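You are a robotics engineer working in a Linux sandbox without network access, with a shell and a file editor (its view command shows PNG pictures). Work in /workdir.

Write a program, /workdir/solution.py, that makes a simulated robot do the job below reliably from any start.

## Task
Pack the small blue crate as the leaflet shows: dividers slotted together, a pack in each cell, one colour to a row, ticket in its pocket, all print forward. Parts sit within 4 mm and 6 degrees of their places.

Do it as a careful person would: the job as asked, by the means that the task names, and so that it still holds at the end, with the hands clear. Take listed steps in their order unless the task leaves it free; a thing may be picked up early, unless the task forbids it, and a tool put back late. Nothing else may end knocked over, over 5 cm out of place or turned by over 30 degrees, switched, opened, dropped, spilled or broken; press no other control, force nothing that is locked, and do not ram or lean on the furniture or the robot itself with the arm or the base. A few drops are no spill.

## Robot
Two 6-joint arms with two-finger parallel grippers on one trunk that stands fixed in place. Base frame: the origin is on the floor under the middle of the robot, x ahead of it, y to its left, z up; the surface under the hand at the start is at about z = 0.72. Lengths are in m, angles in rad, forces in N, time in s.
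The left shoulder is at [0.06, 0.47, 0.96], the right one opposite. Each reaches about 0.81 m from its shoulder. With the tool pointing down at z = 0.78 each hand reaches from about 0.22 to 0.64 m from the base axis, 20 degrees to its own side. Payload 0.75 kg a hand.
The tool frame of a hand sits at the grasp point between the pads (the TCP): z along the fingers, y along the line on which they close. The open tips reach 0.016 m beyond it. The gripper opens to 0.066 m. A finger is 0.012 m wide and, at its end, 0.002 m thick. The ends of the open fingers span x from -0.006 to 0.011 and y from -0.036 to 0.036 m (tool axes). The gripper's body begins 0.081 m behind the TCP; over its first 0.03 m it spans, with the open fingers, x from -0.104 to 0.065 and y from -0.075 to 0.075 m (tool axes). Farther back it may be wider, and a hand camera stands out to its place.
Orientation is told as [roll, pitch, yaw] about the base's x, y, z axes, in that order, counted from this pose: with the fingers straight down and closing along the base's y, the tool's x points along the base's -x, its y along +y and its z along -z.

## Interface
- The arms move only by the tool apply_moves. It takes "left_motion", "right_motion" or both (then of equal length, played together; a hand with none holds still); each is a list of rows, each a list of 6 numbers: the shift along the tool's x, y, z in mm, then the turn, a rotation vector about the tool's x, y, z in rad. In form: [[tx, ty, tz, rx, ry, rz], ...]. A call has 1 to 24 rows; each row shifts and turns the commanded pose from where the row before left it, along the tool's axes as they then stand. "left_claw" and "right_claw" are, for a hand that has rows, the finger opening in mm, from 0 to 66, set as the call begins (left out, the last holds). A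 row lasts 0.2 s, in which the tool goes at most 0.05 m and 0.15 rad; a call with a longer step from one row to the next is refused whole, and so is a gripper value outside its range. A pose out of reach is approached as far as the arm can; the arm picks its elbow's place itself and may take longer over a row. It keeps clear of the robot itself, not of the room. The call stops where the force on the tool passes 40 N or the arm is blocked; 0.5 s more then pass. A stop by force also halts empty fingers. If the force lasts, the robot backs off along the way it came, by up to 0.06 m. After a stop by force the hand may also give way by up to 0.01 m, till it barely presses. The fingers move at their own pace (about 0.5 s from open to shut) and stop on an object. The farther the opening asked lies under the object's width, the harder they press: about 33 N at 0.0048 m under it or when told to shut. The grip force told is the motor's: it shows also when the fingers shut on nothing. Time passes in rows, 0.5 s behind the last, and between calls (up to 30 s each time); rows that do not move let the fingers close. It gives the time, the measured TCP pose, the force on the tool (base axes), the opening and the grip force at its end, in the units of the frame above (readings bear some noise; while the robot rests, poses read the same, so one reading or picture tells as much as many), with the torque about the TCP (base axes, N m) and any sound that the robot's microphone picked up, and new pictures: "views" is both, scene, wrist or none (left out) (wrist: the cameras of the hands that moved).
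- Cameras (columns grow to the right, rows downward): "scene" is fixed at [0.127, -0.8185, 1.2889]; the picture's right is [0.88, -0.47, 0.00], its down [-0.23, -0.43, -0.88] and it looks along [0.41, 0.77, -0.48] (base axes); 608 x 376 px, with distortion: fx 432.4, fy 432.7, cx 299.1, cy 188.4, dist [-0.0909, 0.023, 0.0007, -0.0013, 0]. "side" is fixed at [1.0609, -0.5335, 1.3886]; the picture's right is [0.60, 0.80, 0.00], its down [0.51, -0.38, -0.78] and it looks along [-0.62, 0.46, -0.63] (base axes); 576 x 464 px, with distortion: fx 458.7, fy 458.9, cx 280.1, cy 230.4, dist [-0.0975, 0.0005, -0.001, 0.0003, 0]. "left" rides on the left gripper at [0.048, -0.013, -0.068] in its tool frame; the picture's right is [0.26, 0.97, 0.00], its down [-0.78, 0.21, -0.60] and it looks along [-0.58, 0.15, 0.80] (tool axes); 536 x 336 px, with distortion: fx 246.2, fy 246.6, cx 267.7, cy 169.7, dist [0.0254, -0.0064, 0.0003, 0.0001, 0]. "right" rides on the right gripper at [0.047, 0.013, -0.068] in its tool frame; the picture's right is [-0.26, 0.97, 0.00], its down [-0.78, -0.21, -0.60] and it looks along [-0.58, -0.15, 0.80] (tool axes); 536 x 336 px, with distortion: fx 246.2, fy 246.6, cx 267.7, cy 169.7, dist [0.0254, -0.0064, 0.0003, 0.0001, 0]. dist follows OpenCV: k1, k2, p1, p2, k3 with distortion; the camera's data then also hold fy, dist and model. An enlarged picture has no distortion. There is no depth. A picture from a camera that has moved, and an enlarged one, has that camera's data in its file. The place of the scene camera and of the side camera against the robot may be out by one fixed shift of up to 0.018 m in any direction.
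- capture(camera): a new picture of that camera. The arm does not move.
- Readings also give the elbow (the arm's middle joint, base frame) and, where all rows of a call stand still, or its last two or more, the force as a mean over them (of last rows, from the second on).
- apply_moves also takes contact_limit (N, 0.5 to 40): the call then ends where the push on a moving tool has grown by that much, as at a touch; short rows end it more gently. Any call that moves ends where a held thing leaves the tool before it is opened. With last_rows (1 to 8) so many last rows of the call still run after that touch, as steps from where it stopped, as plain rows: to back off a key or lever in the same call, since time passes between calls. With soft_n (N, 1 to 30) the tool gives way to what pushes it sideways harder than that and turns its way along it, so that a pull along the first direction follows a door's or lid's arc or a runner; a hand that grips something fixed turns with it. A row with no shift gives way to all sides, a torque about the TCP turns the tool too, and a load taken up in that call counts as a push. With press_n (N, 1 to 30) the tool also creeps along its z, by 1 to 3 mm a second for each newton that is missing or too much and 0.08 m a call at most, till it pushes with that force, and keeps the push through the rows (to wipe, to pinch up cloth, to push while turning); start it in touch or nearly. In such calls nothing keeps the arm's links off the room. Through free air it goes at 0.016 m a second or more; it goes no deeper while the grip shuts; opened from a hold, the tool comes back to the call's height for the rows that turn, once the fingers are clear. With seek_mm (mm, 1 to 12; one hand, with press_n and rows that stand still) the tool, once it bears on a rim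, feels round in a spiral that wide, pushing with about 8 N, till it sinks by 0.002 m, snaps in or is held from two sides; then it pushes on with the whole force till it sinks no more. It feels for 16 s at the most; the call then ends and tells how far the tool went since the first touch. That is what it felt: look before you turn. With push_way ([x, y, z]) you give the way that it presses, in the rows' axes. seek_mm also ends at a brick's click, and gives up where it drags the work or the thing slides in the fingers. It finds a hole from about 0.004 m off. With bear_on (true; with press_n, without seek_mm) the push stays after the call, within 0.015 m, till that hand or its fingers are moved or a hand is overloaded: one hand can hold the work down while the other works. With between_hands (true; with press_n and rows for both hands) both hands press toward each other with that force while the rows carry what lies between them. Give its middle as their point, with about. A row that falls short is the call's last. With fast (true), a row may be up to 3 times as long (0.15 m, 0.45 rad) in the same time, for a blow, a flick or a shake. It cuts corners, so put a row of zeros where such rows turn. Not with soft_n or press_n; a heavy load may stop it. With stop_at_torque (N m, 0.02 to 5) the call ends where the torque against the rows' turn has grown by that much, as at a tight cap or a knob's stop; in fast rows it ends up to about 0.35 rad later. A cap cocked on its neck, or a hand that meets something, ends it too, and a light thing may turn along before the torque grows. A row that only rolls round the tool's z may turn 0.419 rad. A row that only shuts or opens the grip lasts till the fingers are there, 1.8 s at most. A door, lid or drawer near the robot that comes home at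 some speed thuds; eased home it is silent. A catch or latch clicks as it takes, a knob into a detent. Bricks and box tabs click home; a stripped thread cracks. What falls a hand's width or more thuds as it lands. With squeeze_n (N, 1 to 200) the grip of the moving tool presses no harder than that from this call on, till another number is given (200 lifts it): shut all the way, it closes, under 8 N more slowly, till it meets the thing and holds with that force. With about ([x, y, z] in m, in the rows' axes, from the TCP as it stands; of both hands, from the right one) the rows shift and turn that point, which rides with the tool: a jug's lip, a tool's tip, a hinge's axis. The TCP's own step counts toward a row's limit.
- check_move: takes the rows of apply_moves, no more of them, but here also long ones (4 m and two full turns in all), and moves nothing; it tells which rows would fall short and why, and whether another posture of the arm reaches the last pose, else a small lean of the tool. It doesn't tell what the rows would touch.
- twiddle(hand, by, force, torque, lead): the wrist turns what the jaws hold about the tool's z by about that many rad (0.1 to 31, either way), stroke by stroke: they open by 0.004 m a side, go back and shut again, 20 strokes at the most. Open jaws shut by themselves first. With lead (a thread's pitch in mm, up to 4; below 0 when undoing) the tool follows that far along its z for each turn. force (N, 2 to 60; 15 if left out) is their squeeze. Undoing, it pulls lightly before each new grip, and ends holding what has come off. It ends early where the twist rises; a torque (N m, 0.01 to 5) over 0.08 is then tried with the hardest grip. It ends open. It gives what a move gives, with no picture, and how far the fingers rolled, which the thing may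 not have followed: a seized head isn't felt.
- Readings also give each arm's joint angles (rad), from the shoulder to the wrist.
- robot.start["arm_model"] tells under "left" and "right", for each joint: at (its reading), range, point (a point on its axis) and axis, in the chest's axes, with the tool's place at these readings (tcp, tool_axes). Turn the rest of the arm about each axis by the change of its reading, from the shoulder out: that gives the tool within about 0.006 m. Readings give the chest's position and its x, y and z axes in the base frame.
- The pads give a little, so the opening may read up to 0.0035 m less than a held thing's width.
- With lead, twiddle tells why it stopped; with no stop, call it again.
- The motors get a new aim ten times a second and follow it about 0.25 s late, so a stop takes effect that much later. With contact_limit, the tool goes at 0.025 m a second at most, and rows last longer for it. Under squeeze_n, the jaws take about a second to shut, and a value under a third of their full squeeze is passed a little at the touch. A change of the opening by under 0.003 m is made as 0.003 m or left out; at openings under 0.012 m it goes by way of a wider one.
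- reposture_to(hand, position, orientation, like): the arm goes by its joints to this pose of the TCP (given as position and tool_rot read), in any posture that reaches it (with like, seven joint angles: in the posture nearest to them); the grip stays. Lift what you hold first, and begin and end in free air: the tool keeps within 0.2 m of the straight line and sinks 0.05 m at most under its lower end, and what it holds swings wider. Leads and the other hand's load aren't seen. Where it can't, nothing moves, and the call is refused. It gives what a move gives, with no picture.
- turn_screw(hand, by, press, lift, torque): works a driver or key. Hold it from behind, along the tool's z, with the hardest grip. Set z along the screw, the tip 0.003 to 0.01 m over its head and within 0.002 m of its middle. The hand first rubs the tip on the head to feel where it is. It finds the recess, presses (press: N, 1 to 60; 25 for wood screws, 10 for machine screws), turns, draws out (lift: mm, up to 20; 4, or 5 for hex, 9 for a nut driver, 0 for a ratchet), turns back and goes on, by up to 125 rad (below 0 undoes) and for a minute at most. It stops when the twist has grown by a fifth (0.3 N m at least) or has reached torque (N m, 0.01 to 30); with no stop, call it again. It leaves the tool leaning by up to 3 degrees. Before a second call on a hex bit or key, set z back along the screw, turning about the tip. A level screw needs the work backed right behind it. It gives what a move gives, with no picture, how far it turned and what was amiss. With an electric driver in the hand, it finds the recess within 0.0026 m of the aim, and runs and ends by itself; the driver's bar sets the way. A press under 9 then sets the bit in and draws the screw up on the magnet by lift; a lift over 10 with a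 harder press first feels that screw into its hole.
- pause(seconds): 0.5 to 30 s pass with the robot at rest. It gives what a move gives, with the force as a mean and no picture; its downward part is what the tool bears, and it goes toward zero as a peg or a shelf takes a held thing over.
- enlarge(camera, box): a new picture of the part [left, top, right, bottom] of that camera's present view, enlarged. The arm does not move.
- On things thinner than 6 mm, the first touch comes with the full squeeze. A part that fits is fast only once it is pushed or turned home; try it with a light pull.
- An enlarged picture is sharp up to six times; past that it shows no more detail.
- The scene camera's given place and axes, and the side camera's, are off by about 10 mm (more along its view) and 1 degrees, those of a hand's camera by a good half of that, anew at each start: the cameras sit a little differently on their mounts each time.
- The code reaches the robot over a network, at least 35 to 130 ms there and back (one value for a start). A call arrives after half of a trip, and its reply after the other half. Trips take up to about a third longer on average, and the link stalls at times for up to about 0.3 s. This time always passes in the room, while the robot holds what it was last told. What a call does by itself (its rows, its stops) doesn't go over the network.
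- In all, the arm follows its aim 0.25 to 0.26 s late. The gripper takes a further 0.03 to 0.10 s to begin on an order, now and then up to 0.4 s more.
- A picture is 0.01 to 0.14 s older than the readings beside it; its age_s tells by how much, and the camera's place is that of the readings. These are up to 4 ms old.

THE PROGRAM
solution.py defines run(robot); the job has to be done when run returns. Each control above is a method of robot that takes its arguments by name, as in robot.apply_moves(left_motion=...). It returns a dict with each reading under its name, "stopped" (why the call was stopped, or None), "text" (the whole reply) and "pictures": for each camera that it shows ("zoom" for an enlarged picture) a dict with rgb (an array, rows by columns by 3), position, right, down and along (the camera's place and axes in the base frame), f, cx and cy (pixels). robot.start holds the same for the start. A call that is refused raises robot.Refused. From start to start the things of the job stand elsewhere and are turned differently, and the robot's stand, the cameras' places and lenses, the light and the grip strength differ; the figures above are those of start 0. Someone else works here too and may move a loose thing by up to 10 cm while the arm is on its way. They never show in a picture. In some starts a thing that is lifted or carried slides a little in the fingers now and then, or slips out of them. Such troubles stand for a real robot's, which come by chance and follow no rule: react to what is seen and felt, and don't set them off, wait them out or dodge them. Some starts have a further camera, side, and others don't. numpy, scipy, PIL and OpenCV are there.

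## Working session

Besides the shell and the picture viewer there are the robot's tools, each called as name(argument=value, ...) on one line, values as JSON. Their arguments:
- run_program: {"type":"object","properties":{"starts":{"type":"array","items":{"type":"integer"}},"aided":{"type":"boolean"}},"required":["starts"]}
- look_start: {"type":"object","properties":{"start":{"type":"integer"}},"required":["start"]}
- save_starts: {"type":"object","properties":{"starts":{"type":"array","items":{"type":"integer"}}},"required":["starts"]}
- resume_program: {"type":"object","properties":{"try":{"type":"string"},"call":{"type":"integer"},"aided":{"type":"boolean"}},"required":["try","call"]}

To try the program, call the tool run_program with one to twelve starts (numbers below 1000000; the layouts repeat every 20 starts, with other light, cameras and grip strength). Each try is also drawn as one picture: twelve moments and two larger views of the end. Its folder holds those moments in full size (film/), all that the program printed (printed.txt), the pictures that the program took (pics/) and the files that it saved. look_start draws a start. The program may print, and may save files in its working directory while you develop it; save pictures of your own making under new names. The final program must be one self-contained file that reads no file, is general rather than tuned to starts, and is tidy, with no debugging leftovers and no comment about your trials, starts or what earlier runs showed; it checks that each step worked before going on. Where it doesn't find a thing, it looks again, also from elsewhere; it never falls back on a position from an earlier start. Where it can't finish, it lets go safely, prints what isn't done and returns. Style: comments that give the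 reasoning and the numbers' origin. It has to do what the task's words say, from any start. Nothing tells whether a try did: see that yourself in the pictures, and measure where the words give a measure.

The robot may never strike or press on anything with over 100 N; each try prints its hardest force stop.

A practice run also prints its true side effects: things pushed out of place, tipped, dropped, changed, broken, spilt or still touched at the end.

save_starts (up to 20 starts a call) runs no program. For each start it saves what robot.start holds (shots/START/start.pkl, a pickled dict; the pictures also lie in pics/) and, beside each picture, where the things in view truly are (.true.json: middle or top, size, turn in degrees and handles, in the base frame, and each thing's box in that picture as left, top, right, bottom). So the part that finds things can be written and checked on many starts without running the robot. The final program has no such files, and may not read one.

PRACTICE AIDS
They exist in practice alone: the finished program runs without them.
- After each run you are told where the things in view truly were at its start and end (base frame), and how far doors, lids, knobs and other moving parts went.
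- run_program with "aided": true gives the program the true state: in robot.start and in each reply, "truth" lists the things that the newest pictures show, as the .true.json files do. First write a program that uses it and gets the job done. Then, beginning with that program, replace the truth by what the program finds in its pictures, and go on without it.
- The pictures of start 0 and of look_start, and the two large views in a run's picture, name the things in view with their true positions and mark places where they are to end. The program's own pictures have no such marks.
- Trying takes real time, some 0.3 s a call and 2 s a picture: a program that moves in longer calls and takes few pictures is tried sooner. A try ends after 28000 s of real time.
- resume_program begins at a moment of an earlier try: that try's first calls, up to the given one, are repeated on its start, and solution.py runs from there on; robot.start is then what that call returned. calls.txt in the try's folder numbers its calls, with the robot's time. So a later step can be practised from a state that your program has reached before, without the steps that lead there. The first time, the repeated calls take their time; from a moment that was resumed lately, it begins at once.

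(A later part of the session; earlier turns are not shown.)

```bash
cd /workdir; ls; wc -l src/*.py exp/*.py; cat mk.sh; cat src/10_geometry.py src/20_arm.py
```

```text
__pycache__
exp
mk.sh
pics
runs
shots
solution.py
src
src_015
start0
tools
v
    91 src/10_geometry.py
   241 src/20_arm.py
   311 src/30_vision.py
   144 src/40_things.py
   190 src/50_eyes.py
   250 src/60_bench.py
   197 src/70_plan.py
   180 src/80_hands.py
   106 src/90_job.py
    74 exp/base.py
    42 exp/debug.py
    26 exp/e1.py
    29 exp/e2.py
    35 exp/e3.py
     9 exp/e4.py
    17 exp/e5.py
    34 exp/e6.py
    12 exp/e7.py
    15 exp/e8.py
    21 exp/inject.py
    16 exp/main.py
  2040 total
cd /workdir; cat src/*.py exp/debug.py exp/main.py > solution.py; python -m pyflakes solution.py 2>/dev/null | grep -v redefinition; python -m py_compile solution.py
import collections
import copy
import functools
import itertools

import cv2
import numpy as np
from scipy.linalg import block_diag, eigvalsh
from scipy.optimize import least_squares

MM = 0.001
DEG = np.pi / 180


# ---------------------------------------------------------------------------
# Poses: 4 x 4 matrices; a small change of pose is [shift, rotation vector]
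# ---------------------------------------------------------------------------

def rotation(vector):
    return cv2.Rodrigues(np.asarray(vector, float).reshape(3, 1))[0]


def rotation_vector(matrix):
    axis = np.array([matrix[2, 1] - matrix[1, 2], matrix[0, 2] - matrix[2, 0], matrix[1, 0] - matrix[0, 1]]) / 2
    sine, cosine = np.linalg.norm(axis), (np.trace(matrix) - 1) / 2
    if cosine < -0.9:
        return cv2.Rodrigues(np.ascontiguousarray(matrix))[0].ravel()
    return axis if sine < 1e-12 else axis * np.arctan2(sine, cosine) / sine


def frame(position=(0, 0, 0), turn=(0, 0, 0)):
    pose = np.eye(4)
    pose[:3, :3] = turn if np.ndim(turn) == 2 else rotation(turn)
    pose[:3, 3] = position
    return pose


def twist(change):
    return frame(change[:3], change[3:6])


def untwist(pose):
    return np.r_[pose[:3, 3], rotation_vector(pose[:3, :3])]


def inverse(pose):
    return frame(-pose[:3, :3].T @ pose[:3, 3], pose[:3, :3].T)


def carried(pose):
    """The matrix that takes a small change of this pose into the axes in which the pose is given."""
    axes = pose[:3, :3]
    return np.block([[axes, np.cross(pose[:3, 3], axes.T).T], [np.zeros((3, 3)), axes]])


def apply(pose, points):
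    return np.asarray(points) @ pose[:3, :3].T + pose[:3, 3]


def apply_each(poses, points):
    return points @ np.swapaxes(poses[..., :3, :3], -1, -2) + poses[..., None, :3, 3]


def unit(vectors):
    return vectors / (np.linalg.norm(vectors, axis=-1, keepdims=True) + 1e-12)


def yaw_of(pose):
    return np.arctan2(pose[1, 0], pose[0, 0])


def wrap(angle):
    return (angle + np.pi) % (2 * np.pi) - np.pi


def upright(x, y, z, yaw):
    return frame([x, y, z], [0, 0, yaw])


HALF_TURN = np.diag([-1.0, -1, 1, 1])
CORNERS = np.array(list(itertools.product((-1, 1), repeat=3)))


def facing_like(pose, other):
    """Of a pose and its half turn, the one that is nearer to another."""
    return pose if pose[:3, 0] @ other[:3, 0] > 0 else pose @ HALF_TURN


def raised(pose, height):
    return frame([0, 0, height]) @ pose


# ---------------------------------------------------------------------------
# Arms
# ---------------------------------------------------------------------------

DOWN = np.diag([-1.0, 1, -1, 1])    # the tool's axes with the fingers straight down
JOINTS = [0, 1, 3, 4, 5, 6]         # the third entry of the robot's joint lists is no joint
ROWS_PER_CALL, ROW_SHIFT, ROW_TURN = 24, 0.049, 0.148       # just inside the robot's limits
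FAST, SLOW, CREEP = 40 * MM, 12 * MM, 3 * MM                # length of a row
USUAL_MISS = np.repeat([3 * MM, 0.01], 3)                   # a move that ends farther off has met something

# How far an arm may differ from its readings (one standard deviation): the joints' zeros (rad), their give under
# the hand's weight (rad for a metre of lever), the camera's seat on the hand and the arm's on the trunk (m, rad).
ARM_DOUBT = np.array([[0.04] * 6, [0.08] * 6, [0.006] * 3 + [0.008] * 3, [0.002] * 3 + [0.004] * 3])


class Trouble(Exception):
    """A step did not work."""


class Stopped(Trouble):
    """The robot cut a move short."""


class Missing(Trouble):
    """A thing is not where it was last seen."""


class Link:
    """The robot and its newest readings."""

    def __init__(self, robot):
        self.robot, self.readings = robot, dict(robot.start)

    def call(self, name, **arguments):
        try:
            reply = getattr(self.robot, name)(**arguments)
        except self.robot.Refused as refusal:
            raise Trouble(f"the robot refused {name}: {refusal}") from refusal
        self.readings.update(reply)
        return reply


def told_pose(picture):
    left, _, right = np.linalg.svd(np.column_stack([picture["right"], picture["down"], picture["along"]]))
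    return frame(picture["position"], left @ right)


class Arm:
    """One arm: its kinematics, its calibration, and moves that allow for the friction of its joints.

    Angles are those of a right arm; the left one counts its waist and its two rolls the other way round.
    """

    def __init__(self, link, side):
        start = link.robot.start
        model = start["arm_model"][side]
        points, axes = np.array(model["point"]), np.array(model["axis"])
        upper = points[3] - points[1]
        self.link, self.side = link, side
        self.shoulder = points[1] + start["chest position"]
        self.outward = np.sign(self.shoulder[1])
        self.upper, self.fore = np.linalg.norm(upper), np.linalg.norm(points[5] - points[3])
        self.hand = np.linalg.norm(model["tcp"] - points[5])
        self.crank = np.arctan2(np.cross([0, 0, 1], upper) @ axes[1], upper[2]) - model["at"][1]
        signs = np.where([1, 0, 0, 1, 0, 1], -self.outward, 1)
        self.limits = np.sort(np.array(model["range"])[JOINTS] * signs[:, None]) + [0.05, -0.05]
        # A nearly straight elbow or wrist can't be steered, and a forearm rolled on its back would swing round.
        self.limits[2, 0], self.limits[3], self.limits[4, 0] = self.crank + 0.26, (-1.5, 1.5), 0.25
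        self.mount = inverse(self.read_pose()) @ told_pose(start["pictures"][side])
        # The hands are sent straight down at the start; what is read beyond that is sag.
        self.command = frame(start[side + "_position"], np.round(self.read_pose()[:3, :3]))
        self.errors = np.zeros_like(ARM_DOUBT)
        self.lead_errors = np.zeros((2, 6))

    def forward(self, q):
        """The tool's pose at these joint angles, as the motors reckon it."""
        upper = rotation([0, 0, q[0]]) @ rotation([0, q[1] + self.crank, 0])
        fore = upper @ rotation([0, q[2] - self.crank, 0])
        hand = fore @ rotation([0, 0, q[3]]) @ rotation([0, q[4], 0]) @ rotation([0, 0, q[5]])
        return frame(self.shoulder + self.upper * upper[:, 2] + self.fore * fore[:, 2] + self.hand * hand[:, 2], hand)

    def backward(self, poses):
        """The joint angles for one such pose or an array of them; the arm is straight where they are too far."""
        reach = poses[..., :3, 3] - self.hand * poses[..., :3, 2] - self.shoulder
        span = np.clip(np.linalg.norm(reach, axis=-1), 0.05, self.upper + self.fore - 1e-6)
        heading, slope = np.arctan2(reach[..., 1], reach[..., 0]), np.arccos(unit(reach)[..., 2])
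        upper = slope - np.arccos((self.upper ** 2 + span ** 2 - self.fore ** 2) / (2 * self.upper * span))
        fore = slope + np.arccos((self.fore ** 2 + span ** 2 - self.upper ** 2) / (2 * self.fore * span))
        x, y, z = (poses[..., row, :3] for row in range(3))
        cos, sin = np.cos(heading)[..., None], np.sin(heading)[..., None]
        x, y = cos * x + sin * y, cos * y - sin * x
        cos, sin = np.cos(fore)[..., None], np.sin(fore)[..., None]
        x, z = cos * x - sin * z, cos * z + sin * x
        return np.stack([heading, upper - self.crank, fore - upper + self.crank, np.arctan2(y[..., 2], x[..., 2]),
                         np.arccos(np.clip(z[..., 2], -1, 1)), np.arctan2(z[..., 1], -z[..., 0])], -1)

    def levers(self, q):
        """The lever of the hand's weight about each joint; the weight acts about 0.08 m beyond the wrist."""
        fore = q[1] + q[2]
        ahead = 0.08 * (np.sin(fore) * np.cos(q[4]) + np.cos(fore) * np.sin(q[4]) * np.cos(q[3]))
        elbow = self.fore * np.sin(fore) + ahead
        return np.array([0, self.upper * np.sin(q[1] + self.crank) + elbow, elbow,
                         -0.08 * np.sin(fore) * np.sin(q[4]) * np.sin(q[3]),
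                         0.08 * (np.cos(fore) * np.sin(q[4]) + np.sin(fore) * np.cos(q[4]) * np.cos(q[3])), 0])

    def seat(self, errors):
        return frame(self.shoulder) @ twist(errors[3]) @ frame(-self.shoulder)

    def tool_at(self, q, errors):
        return self.seat(errors) @ self.forward(q + errors[0] + errors[1] * self.levers(q))

    def camera_at(self, q, errors):
        return self.tool_at(q, errors) @ self.mount @ twist(errors[2])

    def angles_for(self, pose):
        """The readings at which the tool truly has this pose."""
        q = self.backward(inverse(self.seat(self.errors)) @ pose) - self.errors[0]
        return q - self.errors[1] * self.levers(q - self.errors[1] * self.levers(q))

    def room(self, poses):
        """How far (rad) the joint nearest to its end is from it at these true poses."""
        stretched = self.levers([0, 0.6, 0.8, 0, 1.7, 0])
        q = self.backward(inverse(self.seat(self.errors)) @ poses) - self.errors[0] - self.errors[1] * stretched
        # The last roll needs the least room, as no correction asks much of it.
        return (np.minimum(q - self.limits[:, 0], self.limits[:, 1] - q) * [1, 1, 1, 1, 1, 2.5]).min(-1)

    def read_pose(self):
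        roll, pitch, yaw = self.link.readings[self.side + "_tool_rot"]
        turn = rotation([0, 0, yaw]) @ rotation([0, pitch, 0]) @ rotation([roll, 0, 0])
        return frame(self.link.readings[self.side + "_position"], turn) @ DOWN

    def angles(self):
        return self.backward(self.read_pose())

    def tool(self):
        return self.tool_at(self.angles(), self.errors)

    def camera(self):
        return self.camera_at(self.angles(), self.errors)

    def opening(self):
        return self.link.readings[self.side + "_grip_width"]

    def looking(self, eye, target, yaw):
        """The tool's pose, near this yaw, with the camera at the eye and the target in view above the fingers."""
        ray = rotation([0, 0, yaw]) @ DOWN[:3, :3] @ self.mount[:3, :3] @ unit(np.array([0, -0.24, 1]))
        sight = unit(target - eye)
        turn = rotation(unit(np.cross(ray, sight)) * np.arccos(np.clip(ray @ sight, -1, 1)))
        turn = turn @ rotation([0, 0, yaw]) @ DOWN[:3, :3]
        return frame(eye - turn @ self.mount[:3, 3], turn)

    def lead(self, q, direction):
        """How far the command has to be ahead of joints that move up (1) or down (-1), or hold still (0).

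        The figures come from stepping each joint to and fro; the shoulder's grow with the arm's lever.
        What they miss is learnt from every move.
        """
        lever = self.levers(q)[1]
        sag = np.array([0, -0.045 * (lever - 0.3), 0, 0, -0.008, 0])
        friction = np.array([0.003, 0.009 + 0.025 * lever, 0.006, 0.003, 0.005, 0.003])
        up = (1 + direction) / 2
        return sag + friction * direction + (1 - up) * self.lead_errors[0] + up * self.lead_errors[1]

    def send(self, commands, opening=None):
        """Take the commanded pose through these poses."""
        rows = []
        for goal in commands:
            change = untwist(inverse(self.command) @ goal)
            count = int(max(np.linalg.norm(change[:3]) / ROW_SHIFT, np.linalg.norm(change[3:]) / ROW_TURN)) + 1
            for to_go in range(count, 0, -1):
                change = untwist(inverse(self.command) @ goal) / to_go
                rows.append([*map(float, change[:3] / MM), *map(float, change[3:])])
                self.command = self.command @ twist(change)
        fingers = {} if opening is None else {self.side + "_claw": opening}
        for first in range(0, len(rows), ROWS_PER_CALL):
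            motion = {self.side + "_motion": rows[first:first + ROWS_PER_CALL]}
            reply = self.link.call("apply_moves", **motion, **fingers)
            if reply["stopped"] or "out of reach" in reply["text"]:
                self.command = self.read_pose()
                raise Stopped(f"the {self.side} arm was stopped: {reply['stopped'] or 'out of reach'}")

    def follow(self, path):
        """Take the joints through these angles, and leave them at rest in the middle of their friction."""
        last, direction, commands = self.angles(), np.zeros(6), []
        path = np.unwrap([last, *path], axis=0)[1:]
        # Where the elbow can't straighten enough, shoulder and wrist make up for it: the arm then just falls short.
        path += np.maximum(self.limits[2, 0] - path[:, 2:3], 0) * [0, -0.5, 1, 0, -0.5, 0]
        path = np.clip(path, *self.limits.T)
        for q in path:
            moving = abs(q - last) > 0.0007         # under this, the readings' own steps decide
            direction, last = np.where(moving, np.sign(q - last), direction), np.where(moving, q, last)
            commands.append(self.forward(q + self.lead(q, direction)))
        self.send(commands + commands[-1:] * 4 + [self.forward(path[-1] + self.lead(path[-1], np.zeros(6)))])
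        # A miss comes from the leads or from the command, which drifts as its rows add up; each takes a tenth of it.
        miss = np.clip(path[-1] - self.angles(), -0.01, 0.01)
        self.lead_errors += 0.1 * miss * [direction < 0, direction > 0] - 0.01 * self.lead_errors
        miss = np.clip(untwist(inverse(self.forward(path[-1])) @ self.read_pose()), -USUAL_MISS, USUAL_MISS)
        self.command = self.command @ twist(0.1 * miss)

    def slide(self, *goals, row=SLOW):
        """Move the tool straight to one true pose after the other."""
        path = []
        for start, goal in zip([self.tool(), *goals], goals):
            change = untwist(inverse(start) @ goal)
            count = int(max(np.linalg.norm(change[:3]), np.linalg.norm(change[3:]) * ROW_SHIFT / ROW_TURN) / row) + 1
            path += [self.angles_for(start @ twist(change * k / count)) for k in range(1, count + 1)]
        self.follow(path)

    def settle(self, pose, grip, points, play):
        """A move ends a millimetre or two off, so correct it until these points of a held thing are within the play."""
        goal, trim = pose @ grip, np.zeros(6)
        for _ in range(6):
            if (abs(apply(inverse(pose) @ self.tool() @ inverse(grip), points) - points) < play).all():
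                return
            # About half of a miss comes again in the next move.
            trim = np.clip(0.7 * trim + 0.4 * untwist(inverse(self.tool()) @ goal), -USUAL_MISS, USUAL_MISS)
            self.slide(goal @ twist(trim))

    def travel(self, goal):
        """Move the wrist straight across, and turn the tool about the vertical the way that its roll allows."""
        start = self.tool()
        if abs(goal - start).max() < 0.02:
            return
        whole = goal[:3, :3] @ start[:3, :3].T
        waist, *_, roll = self.angles_for(goal) - self.angles()
        yaw = waist - roll + wrap(np.arctan2(whole[1, 0] - whole[0, 1], whole[0, 0] + whole[1, 1]) - waist + roll)
        lean = rotation_vector(rotation([0, 0, -yaw]) @ whole)
        first, last = (apply(pose, [0, 0, -self.hand]) for pose in (start, goal))
        turning = np.hypot(yaw, np.linalg.norm(lean))
        count = int(max(np.linalg.norm(last - first), turning * ROW_SHIFT / ROW_TURN) / FAST) + 1
        path = []
        for part in np.arange(1, count + 1) / count:
            turn = rotation([0, 0, yaw * part]) @ rotation(lean * part) @ start[:3, :3]
            path.append(self.angles_for(frame(first + (last - first) * part + self.hand * turn[:, 2], turn)))
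        self.follow(path)

    def set_fingers(self, opening):
        if abs(self.opening() / MM - opening) > 3:
            self.send([self.command] * 4, opening)
```

```bash
cd /workdir; cat src/30_vision.py
```

```text
# ---------------------------------------------------------------------------
# Vision: things are unions of boxes, found and measured by their edges
# ---------------------------------------------------------------------------

def box(x, y, z, radius=0):
    """A box between these bounds (mm), its edges rounded by the radius."""
    return [min(x), min(y), min(z), max(x), max(y), max(z), radius]


class Shape:
    """A union of boxes, with points spaced along its edges and a test for its colour.

    The light comes from above, so as a rule a top face stands out from the side face below it, along a crease.
    """

    def __init__(self, boxes, is_own=None, spacing=5, fewest=1, creased=True):
        self.boxes, self.is_own, self.creased = np.array(boxes, float) * MM, is_own, creased
        self.corners = np.where(CORNERS < 0, self.boxes[:, :3].min(0), self.boxes[:, 3:6].max(0))
        rows, axes = [], np.eye(3)
        for bounds in self.boxes:
            middle, half = (bounds[3:6] + bounds[:3]) / 2, (bounds[3:6] - bounds[:3]) / 2 - bounds[6]
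            for axis, one, two in itertools.product(range(3), (-1, 1), (-1, 1)):
                along, first, second = axes[axis], one * axes[axis - 2], two * axes[axis - 1]
                count = max(fewest, round(2 * half[axis] / (spacing * MM)))
                rows += [np.r_[middle + half * (first + second + along * ((2 * k + 1) / count - 1)),
                               along, first, second, bounds[6]] for k in range(count)]
        rows = np.array(rows)
        corners = rows[:, :3] + rows[:, 12:] * (rows[:, 6:9] + rows[:, 9:12])
        # Where another box adjoins, there is no edge.
        buried = [self.contains(corners + 0.35 * MM * (one * rows[:, 6:9] + two * rows[:, 9:12]))
                  for one, two in ((1, -1), (-1, 1), (1, 1))]
        self.edges = rows[~np.any(buried, 0)]

    def contains(self, points, margin=0):
        points = points[..., None, :]
        return ((points > self.boxes[:, :3] - margin) & (points < self.boxes[:, 3:6] + margin)).all(-1).any(-1)

    def first_hit(self, eye, points):
        """Where the rays from the eye through the points first meet the shape; 1 is at the point itself."""
        rays = points - eye
        per_metre = (1 / np.where(abs(rays) < 1e-9, 1e-9, rays)).astype(np.float32)
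        inset = 0.3 * self.boxes[:, 6:] + 0.05 * MM
        low = (self.boxes[:, :3] + inset - eye).astype(np.float32)
        high = (self.boxes[:, 3:6] - inset - eye).astype(np.float32)
        enter = np.zeros((len(points), len(low)), np.float32)
        leave = np.full_like(enter, np.inf)
        for axis in range(3):
            one, two = per_metre[:, axis, None] * low[:, axis], per_metre[:, axis, None] * high[:, axis]
            enter, leave = np.maximum(enter, np.minimum(one, two)), np.minimum(leave, np.maximum(one, two))
        return np.where(enter < leave, enter, np.inf).min(1)


def touches(points, solids, margin):
    """Which of the points lie within a margin of any of these (shape, pose)."""
    flat = points.reshape(-1, 3)
    columns, touching = flat.T.astype(np.float32, order="C"), np.zeros(len(flat), bool)
    for shape, pose in solids:
        bounds = apply(pose, shape.corners + margin * CORNERS).astype(np.float32)[..., None]
        near = np.flatnonzero(((columns > bounds.min(0)) & (columns < bounds.max(0))).all(0))
        touching[near] |= shape.contains(apply(inverse(pose), flat[near]), margin)
    return touching.reshape(points.shape[:-1])


class View:
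    """A picture and the pose of its camera in the base frame."""

    def __init__(self, camera, picture, pose):
        self.camera, self.picture, self.pose = camera, picture, pose
        # In the camera's axes: the (shape, pose) of the hands that were in the way, and the spread of its own pose.
        self.hands, self.spread = [], np.zeros((6, 0))
        self.rgb = np.asarray(picture["rgb"], np.float32)
        self.size = np.array(self.rgb.shape[1::-1])
        self.focal = np.array([picture["f"], picture.get("fy", picture["f"])])
        self.centre = np.array([picture["cx"], picture["cy"]]) - 0.5     # told from the first pixel's corner
        self.distortion = np.array(picture.get("dist", np.zeros(5)), float)

    def repainted(self, rgb):
        return View(self.camera, dict(self.picture, rgb=rgb), self.pose)

    def add_hand(self, shape, tool):
        self.hands.append((shape, inverse(self.pose) @ tool))

    def screens(self, solids):
        return [*solids, *((shape, self.pose @ pose) for shape, pose in self.hands)]

    def project(self, points):
        local = apply(inverse(self.pose), points)
        x, y = np.moveaxis(np.clip(local[..., :2] / np.maximum(local[..., 2:], MM), -1.6, 1.6), -1, 0)
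        k1, k2, p1, p2, k3 = self.distortion
        r = x * x + y * y
        gain = 1 + r * (k1 + r * (k2 + r * k3))
        return self.centre + self.focal * np.stack([x * gain + 2 * p1 * x * y + p2 * (r + 2 * x * x),
                                                    y * gain + p1 * (r + 2 * y * y) + 2 * p2 * x * y], -1)

    def shows(self, points):
        pixels = self.project(points)
        return (self.depth(points) > 0.02) & ((pixels > 3) & (pixels < self.size - 4)).all(-1)

    def sees(self, points, solids):
        """Whether the points are in the picture and hidden by none of these (shape, pose)."""
        clear = [shape.first_hit(apply(inverse(pose), self.pose[:3, 3]), apply(inverse(pose), points)) > 1
                 for shape, pose in self.screens(solids)]
        return np.all([self.shows(points), *clear], 0)

    def depth(self, points):
        return (points - self.pose[:3, 3]) @ self.pose[:3, 2]

    def on_level(self, pixels, height):
        """Where the rays through these pixels come down to that height."""
        flat = cv2.undistortPoints(((pixels - self.centre) / self.focal)[:, None], np.eye(3), self.distortion)[:, 0]
        rays = np.c_[flat, np.ones(len(flat))] @ self.pose[:3, :3].T
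        return self.pose[:2, 3] + rays[:, :2] * (height - self.pose[2, 3]) / np.minimum(rays[:, 2:], -0.01)

    def colours(self, pixels):
        pixels = np.asarray(pixels, np.float32)
        if not pixels.size:
            return np.zeros(pixels.shape[:-1] + (3,), np.float32)
        grid = pixels.reshape(len(pixels), -1, 2)
        return cv2.remap(self.rgb, grid, None, cv2.INTER_CUBIC, borderMode=cv2.BORDER_REPLICATE).reshape(
            pixels.shape[:-1] + (3,))

    def outlines(self):
        """All edges of the picture, once for each side: pixel, outward normal, colours inside and outside."""
        smooth = cv2.GaussianBlur(self.rgb, (0, 0), 0.7)
        dx, dy = (cv2.Scharr(smooth, -1, *order, scale=1 / 32) for order in ((1, 0), (0, 1)))
        strength = np.sqrt((dx * dx + dy * dy).sum(2))
        angle = np.arctan2(cv2.GaussianBlur((2 * dx * dy).sum(2), (0, 0), 1.3),
                           cv2.GaussianBlur((dx * dx - dy * dy).sum(2), (0, 0), 1.3)) / 2
        normals = np.dstack([np.cos(angle), np.sin(angle)])
        pixels = np.dstack(np.meshgrid(*map(np.arange, self.size))).astype(np.float32)
        before, after = (cv2.remap(strength, pixels + side * normals, None, cv2.INTER_LINEAR) for side in (-1, 1))
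        crest = (strength > 0.6 * LEAST_CONTRAST) & (strength >= before) & (strength > after)
        one, two = (cv2.remap(smooth, pixels + side * normals, None, cv2.INTER_LINEAR)[crest] for side in (-1.5, 1.5))
        shift = ((after - before) / (2 * (2 * strength - before - after) + 1e-6))[crest, None]
        pixels, normals = pixels[crest] + shift * normals[crest], normals[crest]
        return np.r_[pixels, pixels], np.r_[normals, -normals], np.r_[one, two], np.r_[two, one]


LEAST_CONTRAST = 6      # grey levels a pixel; the cameras' grain stays under this

Edges = collections.namedtuple("Edges", "points slopes offsets width floor view")
Fit = collections.namedtuple("Fit", "pose share least_share count covariance edges matched")


def is_robot(colours):
    """The arms and fingers are a dark grey."""
    brightest = colours.max(-1)
    return (brightest < 80) & (brightest - colours.min(-1) < 8 + 0.2 * brightest)


def visible_edges(view, shape, pose, others):
    """The shape's edge points that this camera should see, with their direction and outward normal."""
    eye = apply(inverse(pose), view.pose[:3, 3])
    rows = shape.edges[view.shows(apply(pose, shape.edges[:, :3]))]
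    middles, along, first, second, radius = np.split(rows, [3, 6, 9, 12], 1)
    sight = eye - middles
    one, two = (sight * first).sum(1), (sight * second).sum(1)
    outline = (one > 0) != (two > 0)
    crease = ((first + second)[:, 2] > 0.5) & (np.minimum(one, two) > 0.15 * np.hypot(one, two))
    normals = unit(np.cross(sight, along))
    normals *= np.sign(np.where(outline, (normals * (first + second)).sum(1), -normals[:, 2]))[:, None]
    bulge = np.where(outline[:, None], normals, unit(first + second))
    keep = outline | (crease & shape.creased)
    points, along, normals, bulge, radius, outline = (
        part[keep] for part in (middles + bulge * radius, along, normals, bulge, radius, outline))

    depth = view.depth(apply(pose, points))
    aside = normals * 2 * depth[:, None] / view.focal[0]
    behind = shape.first_hit(eye, points + aside + 0.3 * radius * normals)
    keep = shape.first_hit(eye, points + bulge * (0.3 * radius + 0.1 * MM)) > 1 - 0.3 * MM / depth
    keep &= (behind > 1 + MM / depth) | ~outline if shape.creased else np.isinf(behind)
    keep &= np.isfinite(shape.first_hit(eye, points - 0.7 * aside))      # a narrower face is lost in the blur
    for other, other_pose in view.screens(others):
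        into = inverse(other_pose) @ pose
        for side in (-1, 1):
            keep &= other.first_hit(apply(into, eye), apply(into, points + side * aside)) > 1
    return points[keep], along[keep], normals[keep], outline[keep], np.isinf(behind[keep])


def find_edges(view, shape, pose, reach, others=()):
    """For each visible edge point, the offsets (pixels) of the three nearest edges in the picture that could be it."""
    points, along, normals, outline, free = visible_edges(view, shape, pose, others)
    pixels = view.project(apply(pose, points))
    tangents = unit(view.project(apply(pose, points + 0.1 * MM * along)) - pixels)
    across = tangents[:, ::-1] * [1, -1]
    scale = ((view.project(apply(pose, points + 0.1 * MM * normals)) - pixels) * across).sum(1) / (0.1 * MM)
    across, scale = across * np.sign(scale)[:, None], abs(scale)
    width = np.clip(reach * scale, 2, 40)
    span = np.ceil(width.max(initial=2)) + 2
    steps = np.arange(-span, span + 0.1, 0.5)
    line = pixels[:, None] + steps[:, None] * across[:, None]
    left, middle, right = (view.colours(line + shift * tangents[:, None]) for shift in (-1.2, 0, 1.2))
    profile = (left + middle + right) / 3
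    change = np.linalg.norm(profile[:, 2:] - profile[:, :-2], axis=2)
    before, here, after = change[:, 2:-4], change[:, 3:-3], change[:, 4:-2]
    inside, outside = profile[:, :-8], profile[:, 8:]
    good = (here >= before) & (here > after) & (here > LEAST_CONTRAST) & (abs(steps[4:-4]) <= width[:, None])
    good &= np.linalg.norm(right - left, axis=2)[:, 4:-4] < 0.9 * here + 4       # it runs the way it should
    good &= shape.is_own(inside, outside, outline[:, None], free[:, None])
    good &= here > 0.3 * (here * good).max(1, keepdims=True, initial=0)
    offsets = np.where(good, steps[4:-4] + 0.25 * (after - before) / np.maximum(2 * here - before - after, 1e-6), 1e3)
    offsets = np.take_along_axis(offsets, np.argsort(abs(offsets), 1)[:, :3], 1)
    # An edge that is missing where the picture is dark may be hidden by an arm, so it doesn't count.
    keep = good.any(1) | ~is_robot(profile[:, len(steps) // 2 + np.array([-4, 4])]).any(1)
    slopes = np.c_[normals, np.cross(points, normals)] * scale[:, None]
    floor = np.hypot(0.5, 0.2 * MM * scale)         # the pictures' and the models' own inexactness
    return Edges(points[keep], slopes[keep], offsets[keep], width[keep], floor[keep], np.full(keep.sum(), view))


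def nearest_miss(shifts, offsets):
    misses = shifts[..., None] - offsets
    return np.take_along_axis(misses, abs(misses).argmin(-1)[..., None], -1)[..., 0]


def fit(views, shape, pose, spread, reaches, others=()):
    """Move the shape from this pose until its edges lie on those of the pictures.

    The columns of spread are the changes of pose that are to be expected (one standard deviation each, in the
    shape's axes); reaches tell how far from each edge to search (mm), round by round.
    """
    # Where a camera's own pose is in doubt, the shape may lie that much differently in its view alone.
    apart = block_diag(*(carried(inverse(pose) @ view.pose) @ view.spread for view in views))
    spreads, poses = [np.c_[spread, rows] for rows in np.split(apart, len(views))], [pose] * len(views)
    freedoms = 6 + apart.shape[1]
    moved, information = np.zeros(freedoms), np.eye(freedoms)
    for number, reach in enumerate(reaches):
        found = [find_edges(view, shape, seen, reach * MM, others) for view, seen in zip(views, poses)]
        edges = Edges(*map(np.concatenate, zip(*found)))
        slopes = np.concatenate([some.slopes @ columns for some, columns in zip(found, spreads)])
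        step, narrowing = np.zeros(freedoms), (2, 3, 4, 6, 8)
        if number == 0 and len(slopes):
            # Neighbouring edges look alike, so begin with the best of many guesses, not with the nearest edges.
            random = np.random.default_rng(0)
            guesses = random.normal(size=(2000, freedoms)) * np.linspace(0, 1.5, 2000)[:, None]
            some = random.permutation(len(slopes))[:250]
            misses = nearest_miss(guesses @ slopes[some].T, edges.offsets[some]) / (edges.width[some] / 4)
            step, narrowing = guesses[(2 / (1 + misses ** 2)).sum(1).argmax()], (4, 4, 5, 6, 8)
        for part in narrowing:
            scatter = np.maximum(edges.width / part, edges.floor)
            misses = nearest_miss(slopes @ step, edges.offsets)
            # Neighbouring points err together, so four of them count as one.
            weights = 0.25 / (scatter * (1 + (misses / scatter) ** 2)) ** 2
            information = np.eye(freedoms) + slopes.T @ (slopes * weights[:, None])
            step = step - np.linalg.solve(information, moved + step + slopes.T @ (weights * misses))
        moved, pose = moved + step, pose @ twist(spread @ step[:6])
        poses = [seen @ twist(columns @ step) for seen, columns in zip(poses, spreads)]
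    matched = abs(nearest_miss(slopes @ step, edges.offsets)) < 2 * edges.floor
    covariance = spread @ np.linalg.inv(information)[:6, :6] @ spread.T
    # A view that shows next to nothing of what the others show is blocked, and doesn't count.
    shares = {view: matched[edges.view == view].mean() for view in set(edges.view)}
    counted = np.array([shares[view] >= 0.25 * max(shares.values()) for view in edges.view], bool)
    matched &= counted
    # A card that is out along its length still matches on its long edges; only the share in that direction drops.
    holds = slopes[:, :6] * (counted / edges.floor)[:, None] / 4
    least = eigvalsh(np.eye(6) + holds[matched].T @ holds[matched], np.eye(6) + holds.T @ holds)[0]
    return Fit(pose, matched.sum() / max(counted.sum(), 1), least, matched.sum(), covariance, edges, matched)


def spread_about(pivot, shifts, turns):
    """A spread of shifts (mm) along and turns (degrees) about the axes of a pivot, given in the shape's frame."""
    return carried(pivot) * np.r_[np.broadcast_to(shifts, 3) * MM, np.broadcast_to(turns, 3) * DEG]


def spread_of(covariance):
    values, vectors = np.linalg.eigh(covariance)
    return vectors * np.sqrt(np.maximum(values, 0))


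def search_upright(views, is_own, lines, middle, radius, cell, count):
    """The likeliest places (x, y, yaw up to a half turn) of an upright thing within a radius of the middle.

    lines are its level edges: (height, direction of the outward normal in quarter turns, distance from the
    thing's middle, length). Every edge of the pictures votes for the places at which it would be one of these.
    """
    votes = {}
    for number, view in enumerate(views):
        pixels, normals, inside, outside = view.outlines
        own = is_own(inside, outside, True, True) | is_own(inside, outside, False, False)
        own &= ~is_robot(inside) & ~is_robot(outside)
        for height in {line[0] for line in lines} if own.any() else ():
            places = view.on_level(pixels[own], height)
            tangents = unit(view.on_level(pixels[own] + normals[own, ::-1] * [-1, 1], height) - places)
            near = np.linalg.norm(places - middle, axis=1) < radius
            votes[number, height] = (places[near] - middle) @ [1, 1j], (tangents[near] @ [1, 1j]) * 1j
    size = 2 * int(radius / cell) + 3
    best, best_yaw = np.zeros((size, size), np.float32), np.zeros((size, size))
    for yaw in np.arange(0, np.pi, 2 * cell / max(line[3] for line in lines)):
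        score, turn = np.zeros((size, size), np.float32), np.exp(1j * yaw)
        for (_, level), (places, normals) in votes.items():
            for height, quarter, distance, length in lines:
                if height == level:
                    facing = (normals / (turn * 1j ** quarter)).real > np.cos(10 * DEG)
                    spots = (places[facing] / turn - distance * 1j ** quarter) / cell
                    marks = np.zeros_like(score)
                    marks[np.rint(spots.imag).astype(int).clip(-(size // 2), size // 2) + size // 2,
                          np.rint(spots.real).astype(int).clip(-(size // 2), size // 2) + size // 2] = 1
                    score += cv2.blur(marks, (round(length / cell) | 1, 1)[::1 if quarter % 2 else -1]) * length
        back = cv2.getRotationMatrix2D((size // 2, size // 2), -yaw / DEG, 1)
        score = cv2.warpAffine(cv2.GaussianBlur(score, (0, 0), 0.8), back, (size, size))
        best, best_yaw = np.maximum(best, score), np.where(score > best, yaw, best_yaw)
    found = []
    while len(found) < count and best.max() > 0:
        peak = np.array(cv2.minMaxLoc(best)[3])
        yaw = best_yaw[peak[1], peak[0]]
        found.append((*(middle + (peak - size // 2) * cell), yaw))
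        # The same edges also vote for places farther along them.
        along = 0.4 * max(line[3] for line in lines) / cell * np.array([np.cos(yaw), np.sin(yaw)])
        cv2.line(best, (peak - along).astype(int), (peak + along).astype(int), 0, int(0.03 / cell))
    return found
```

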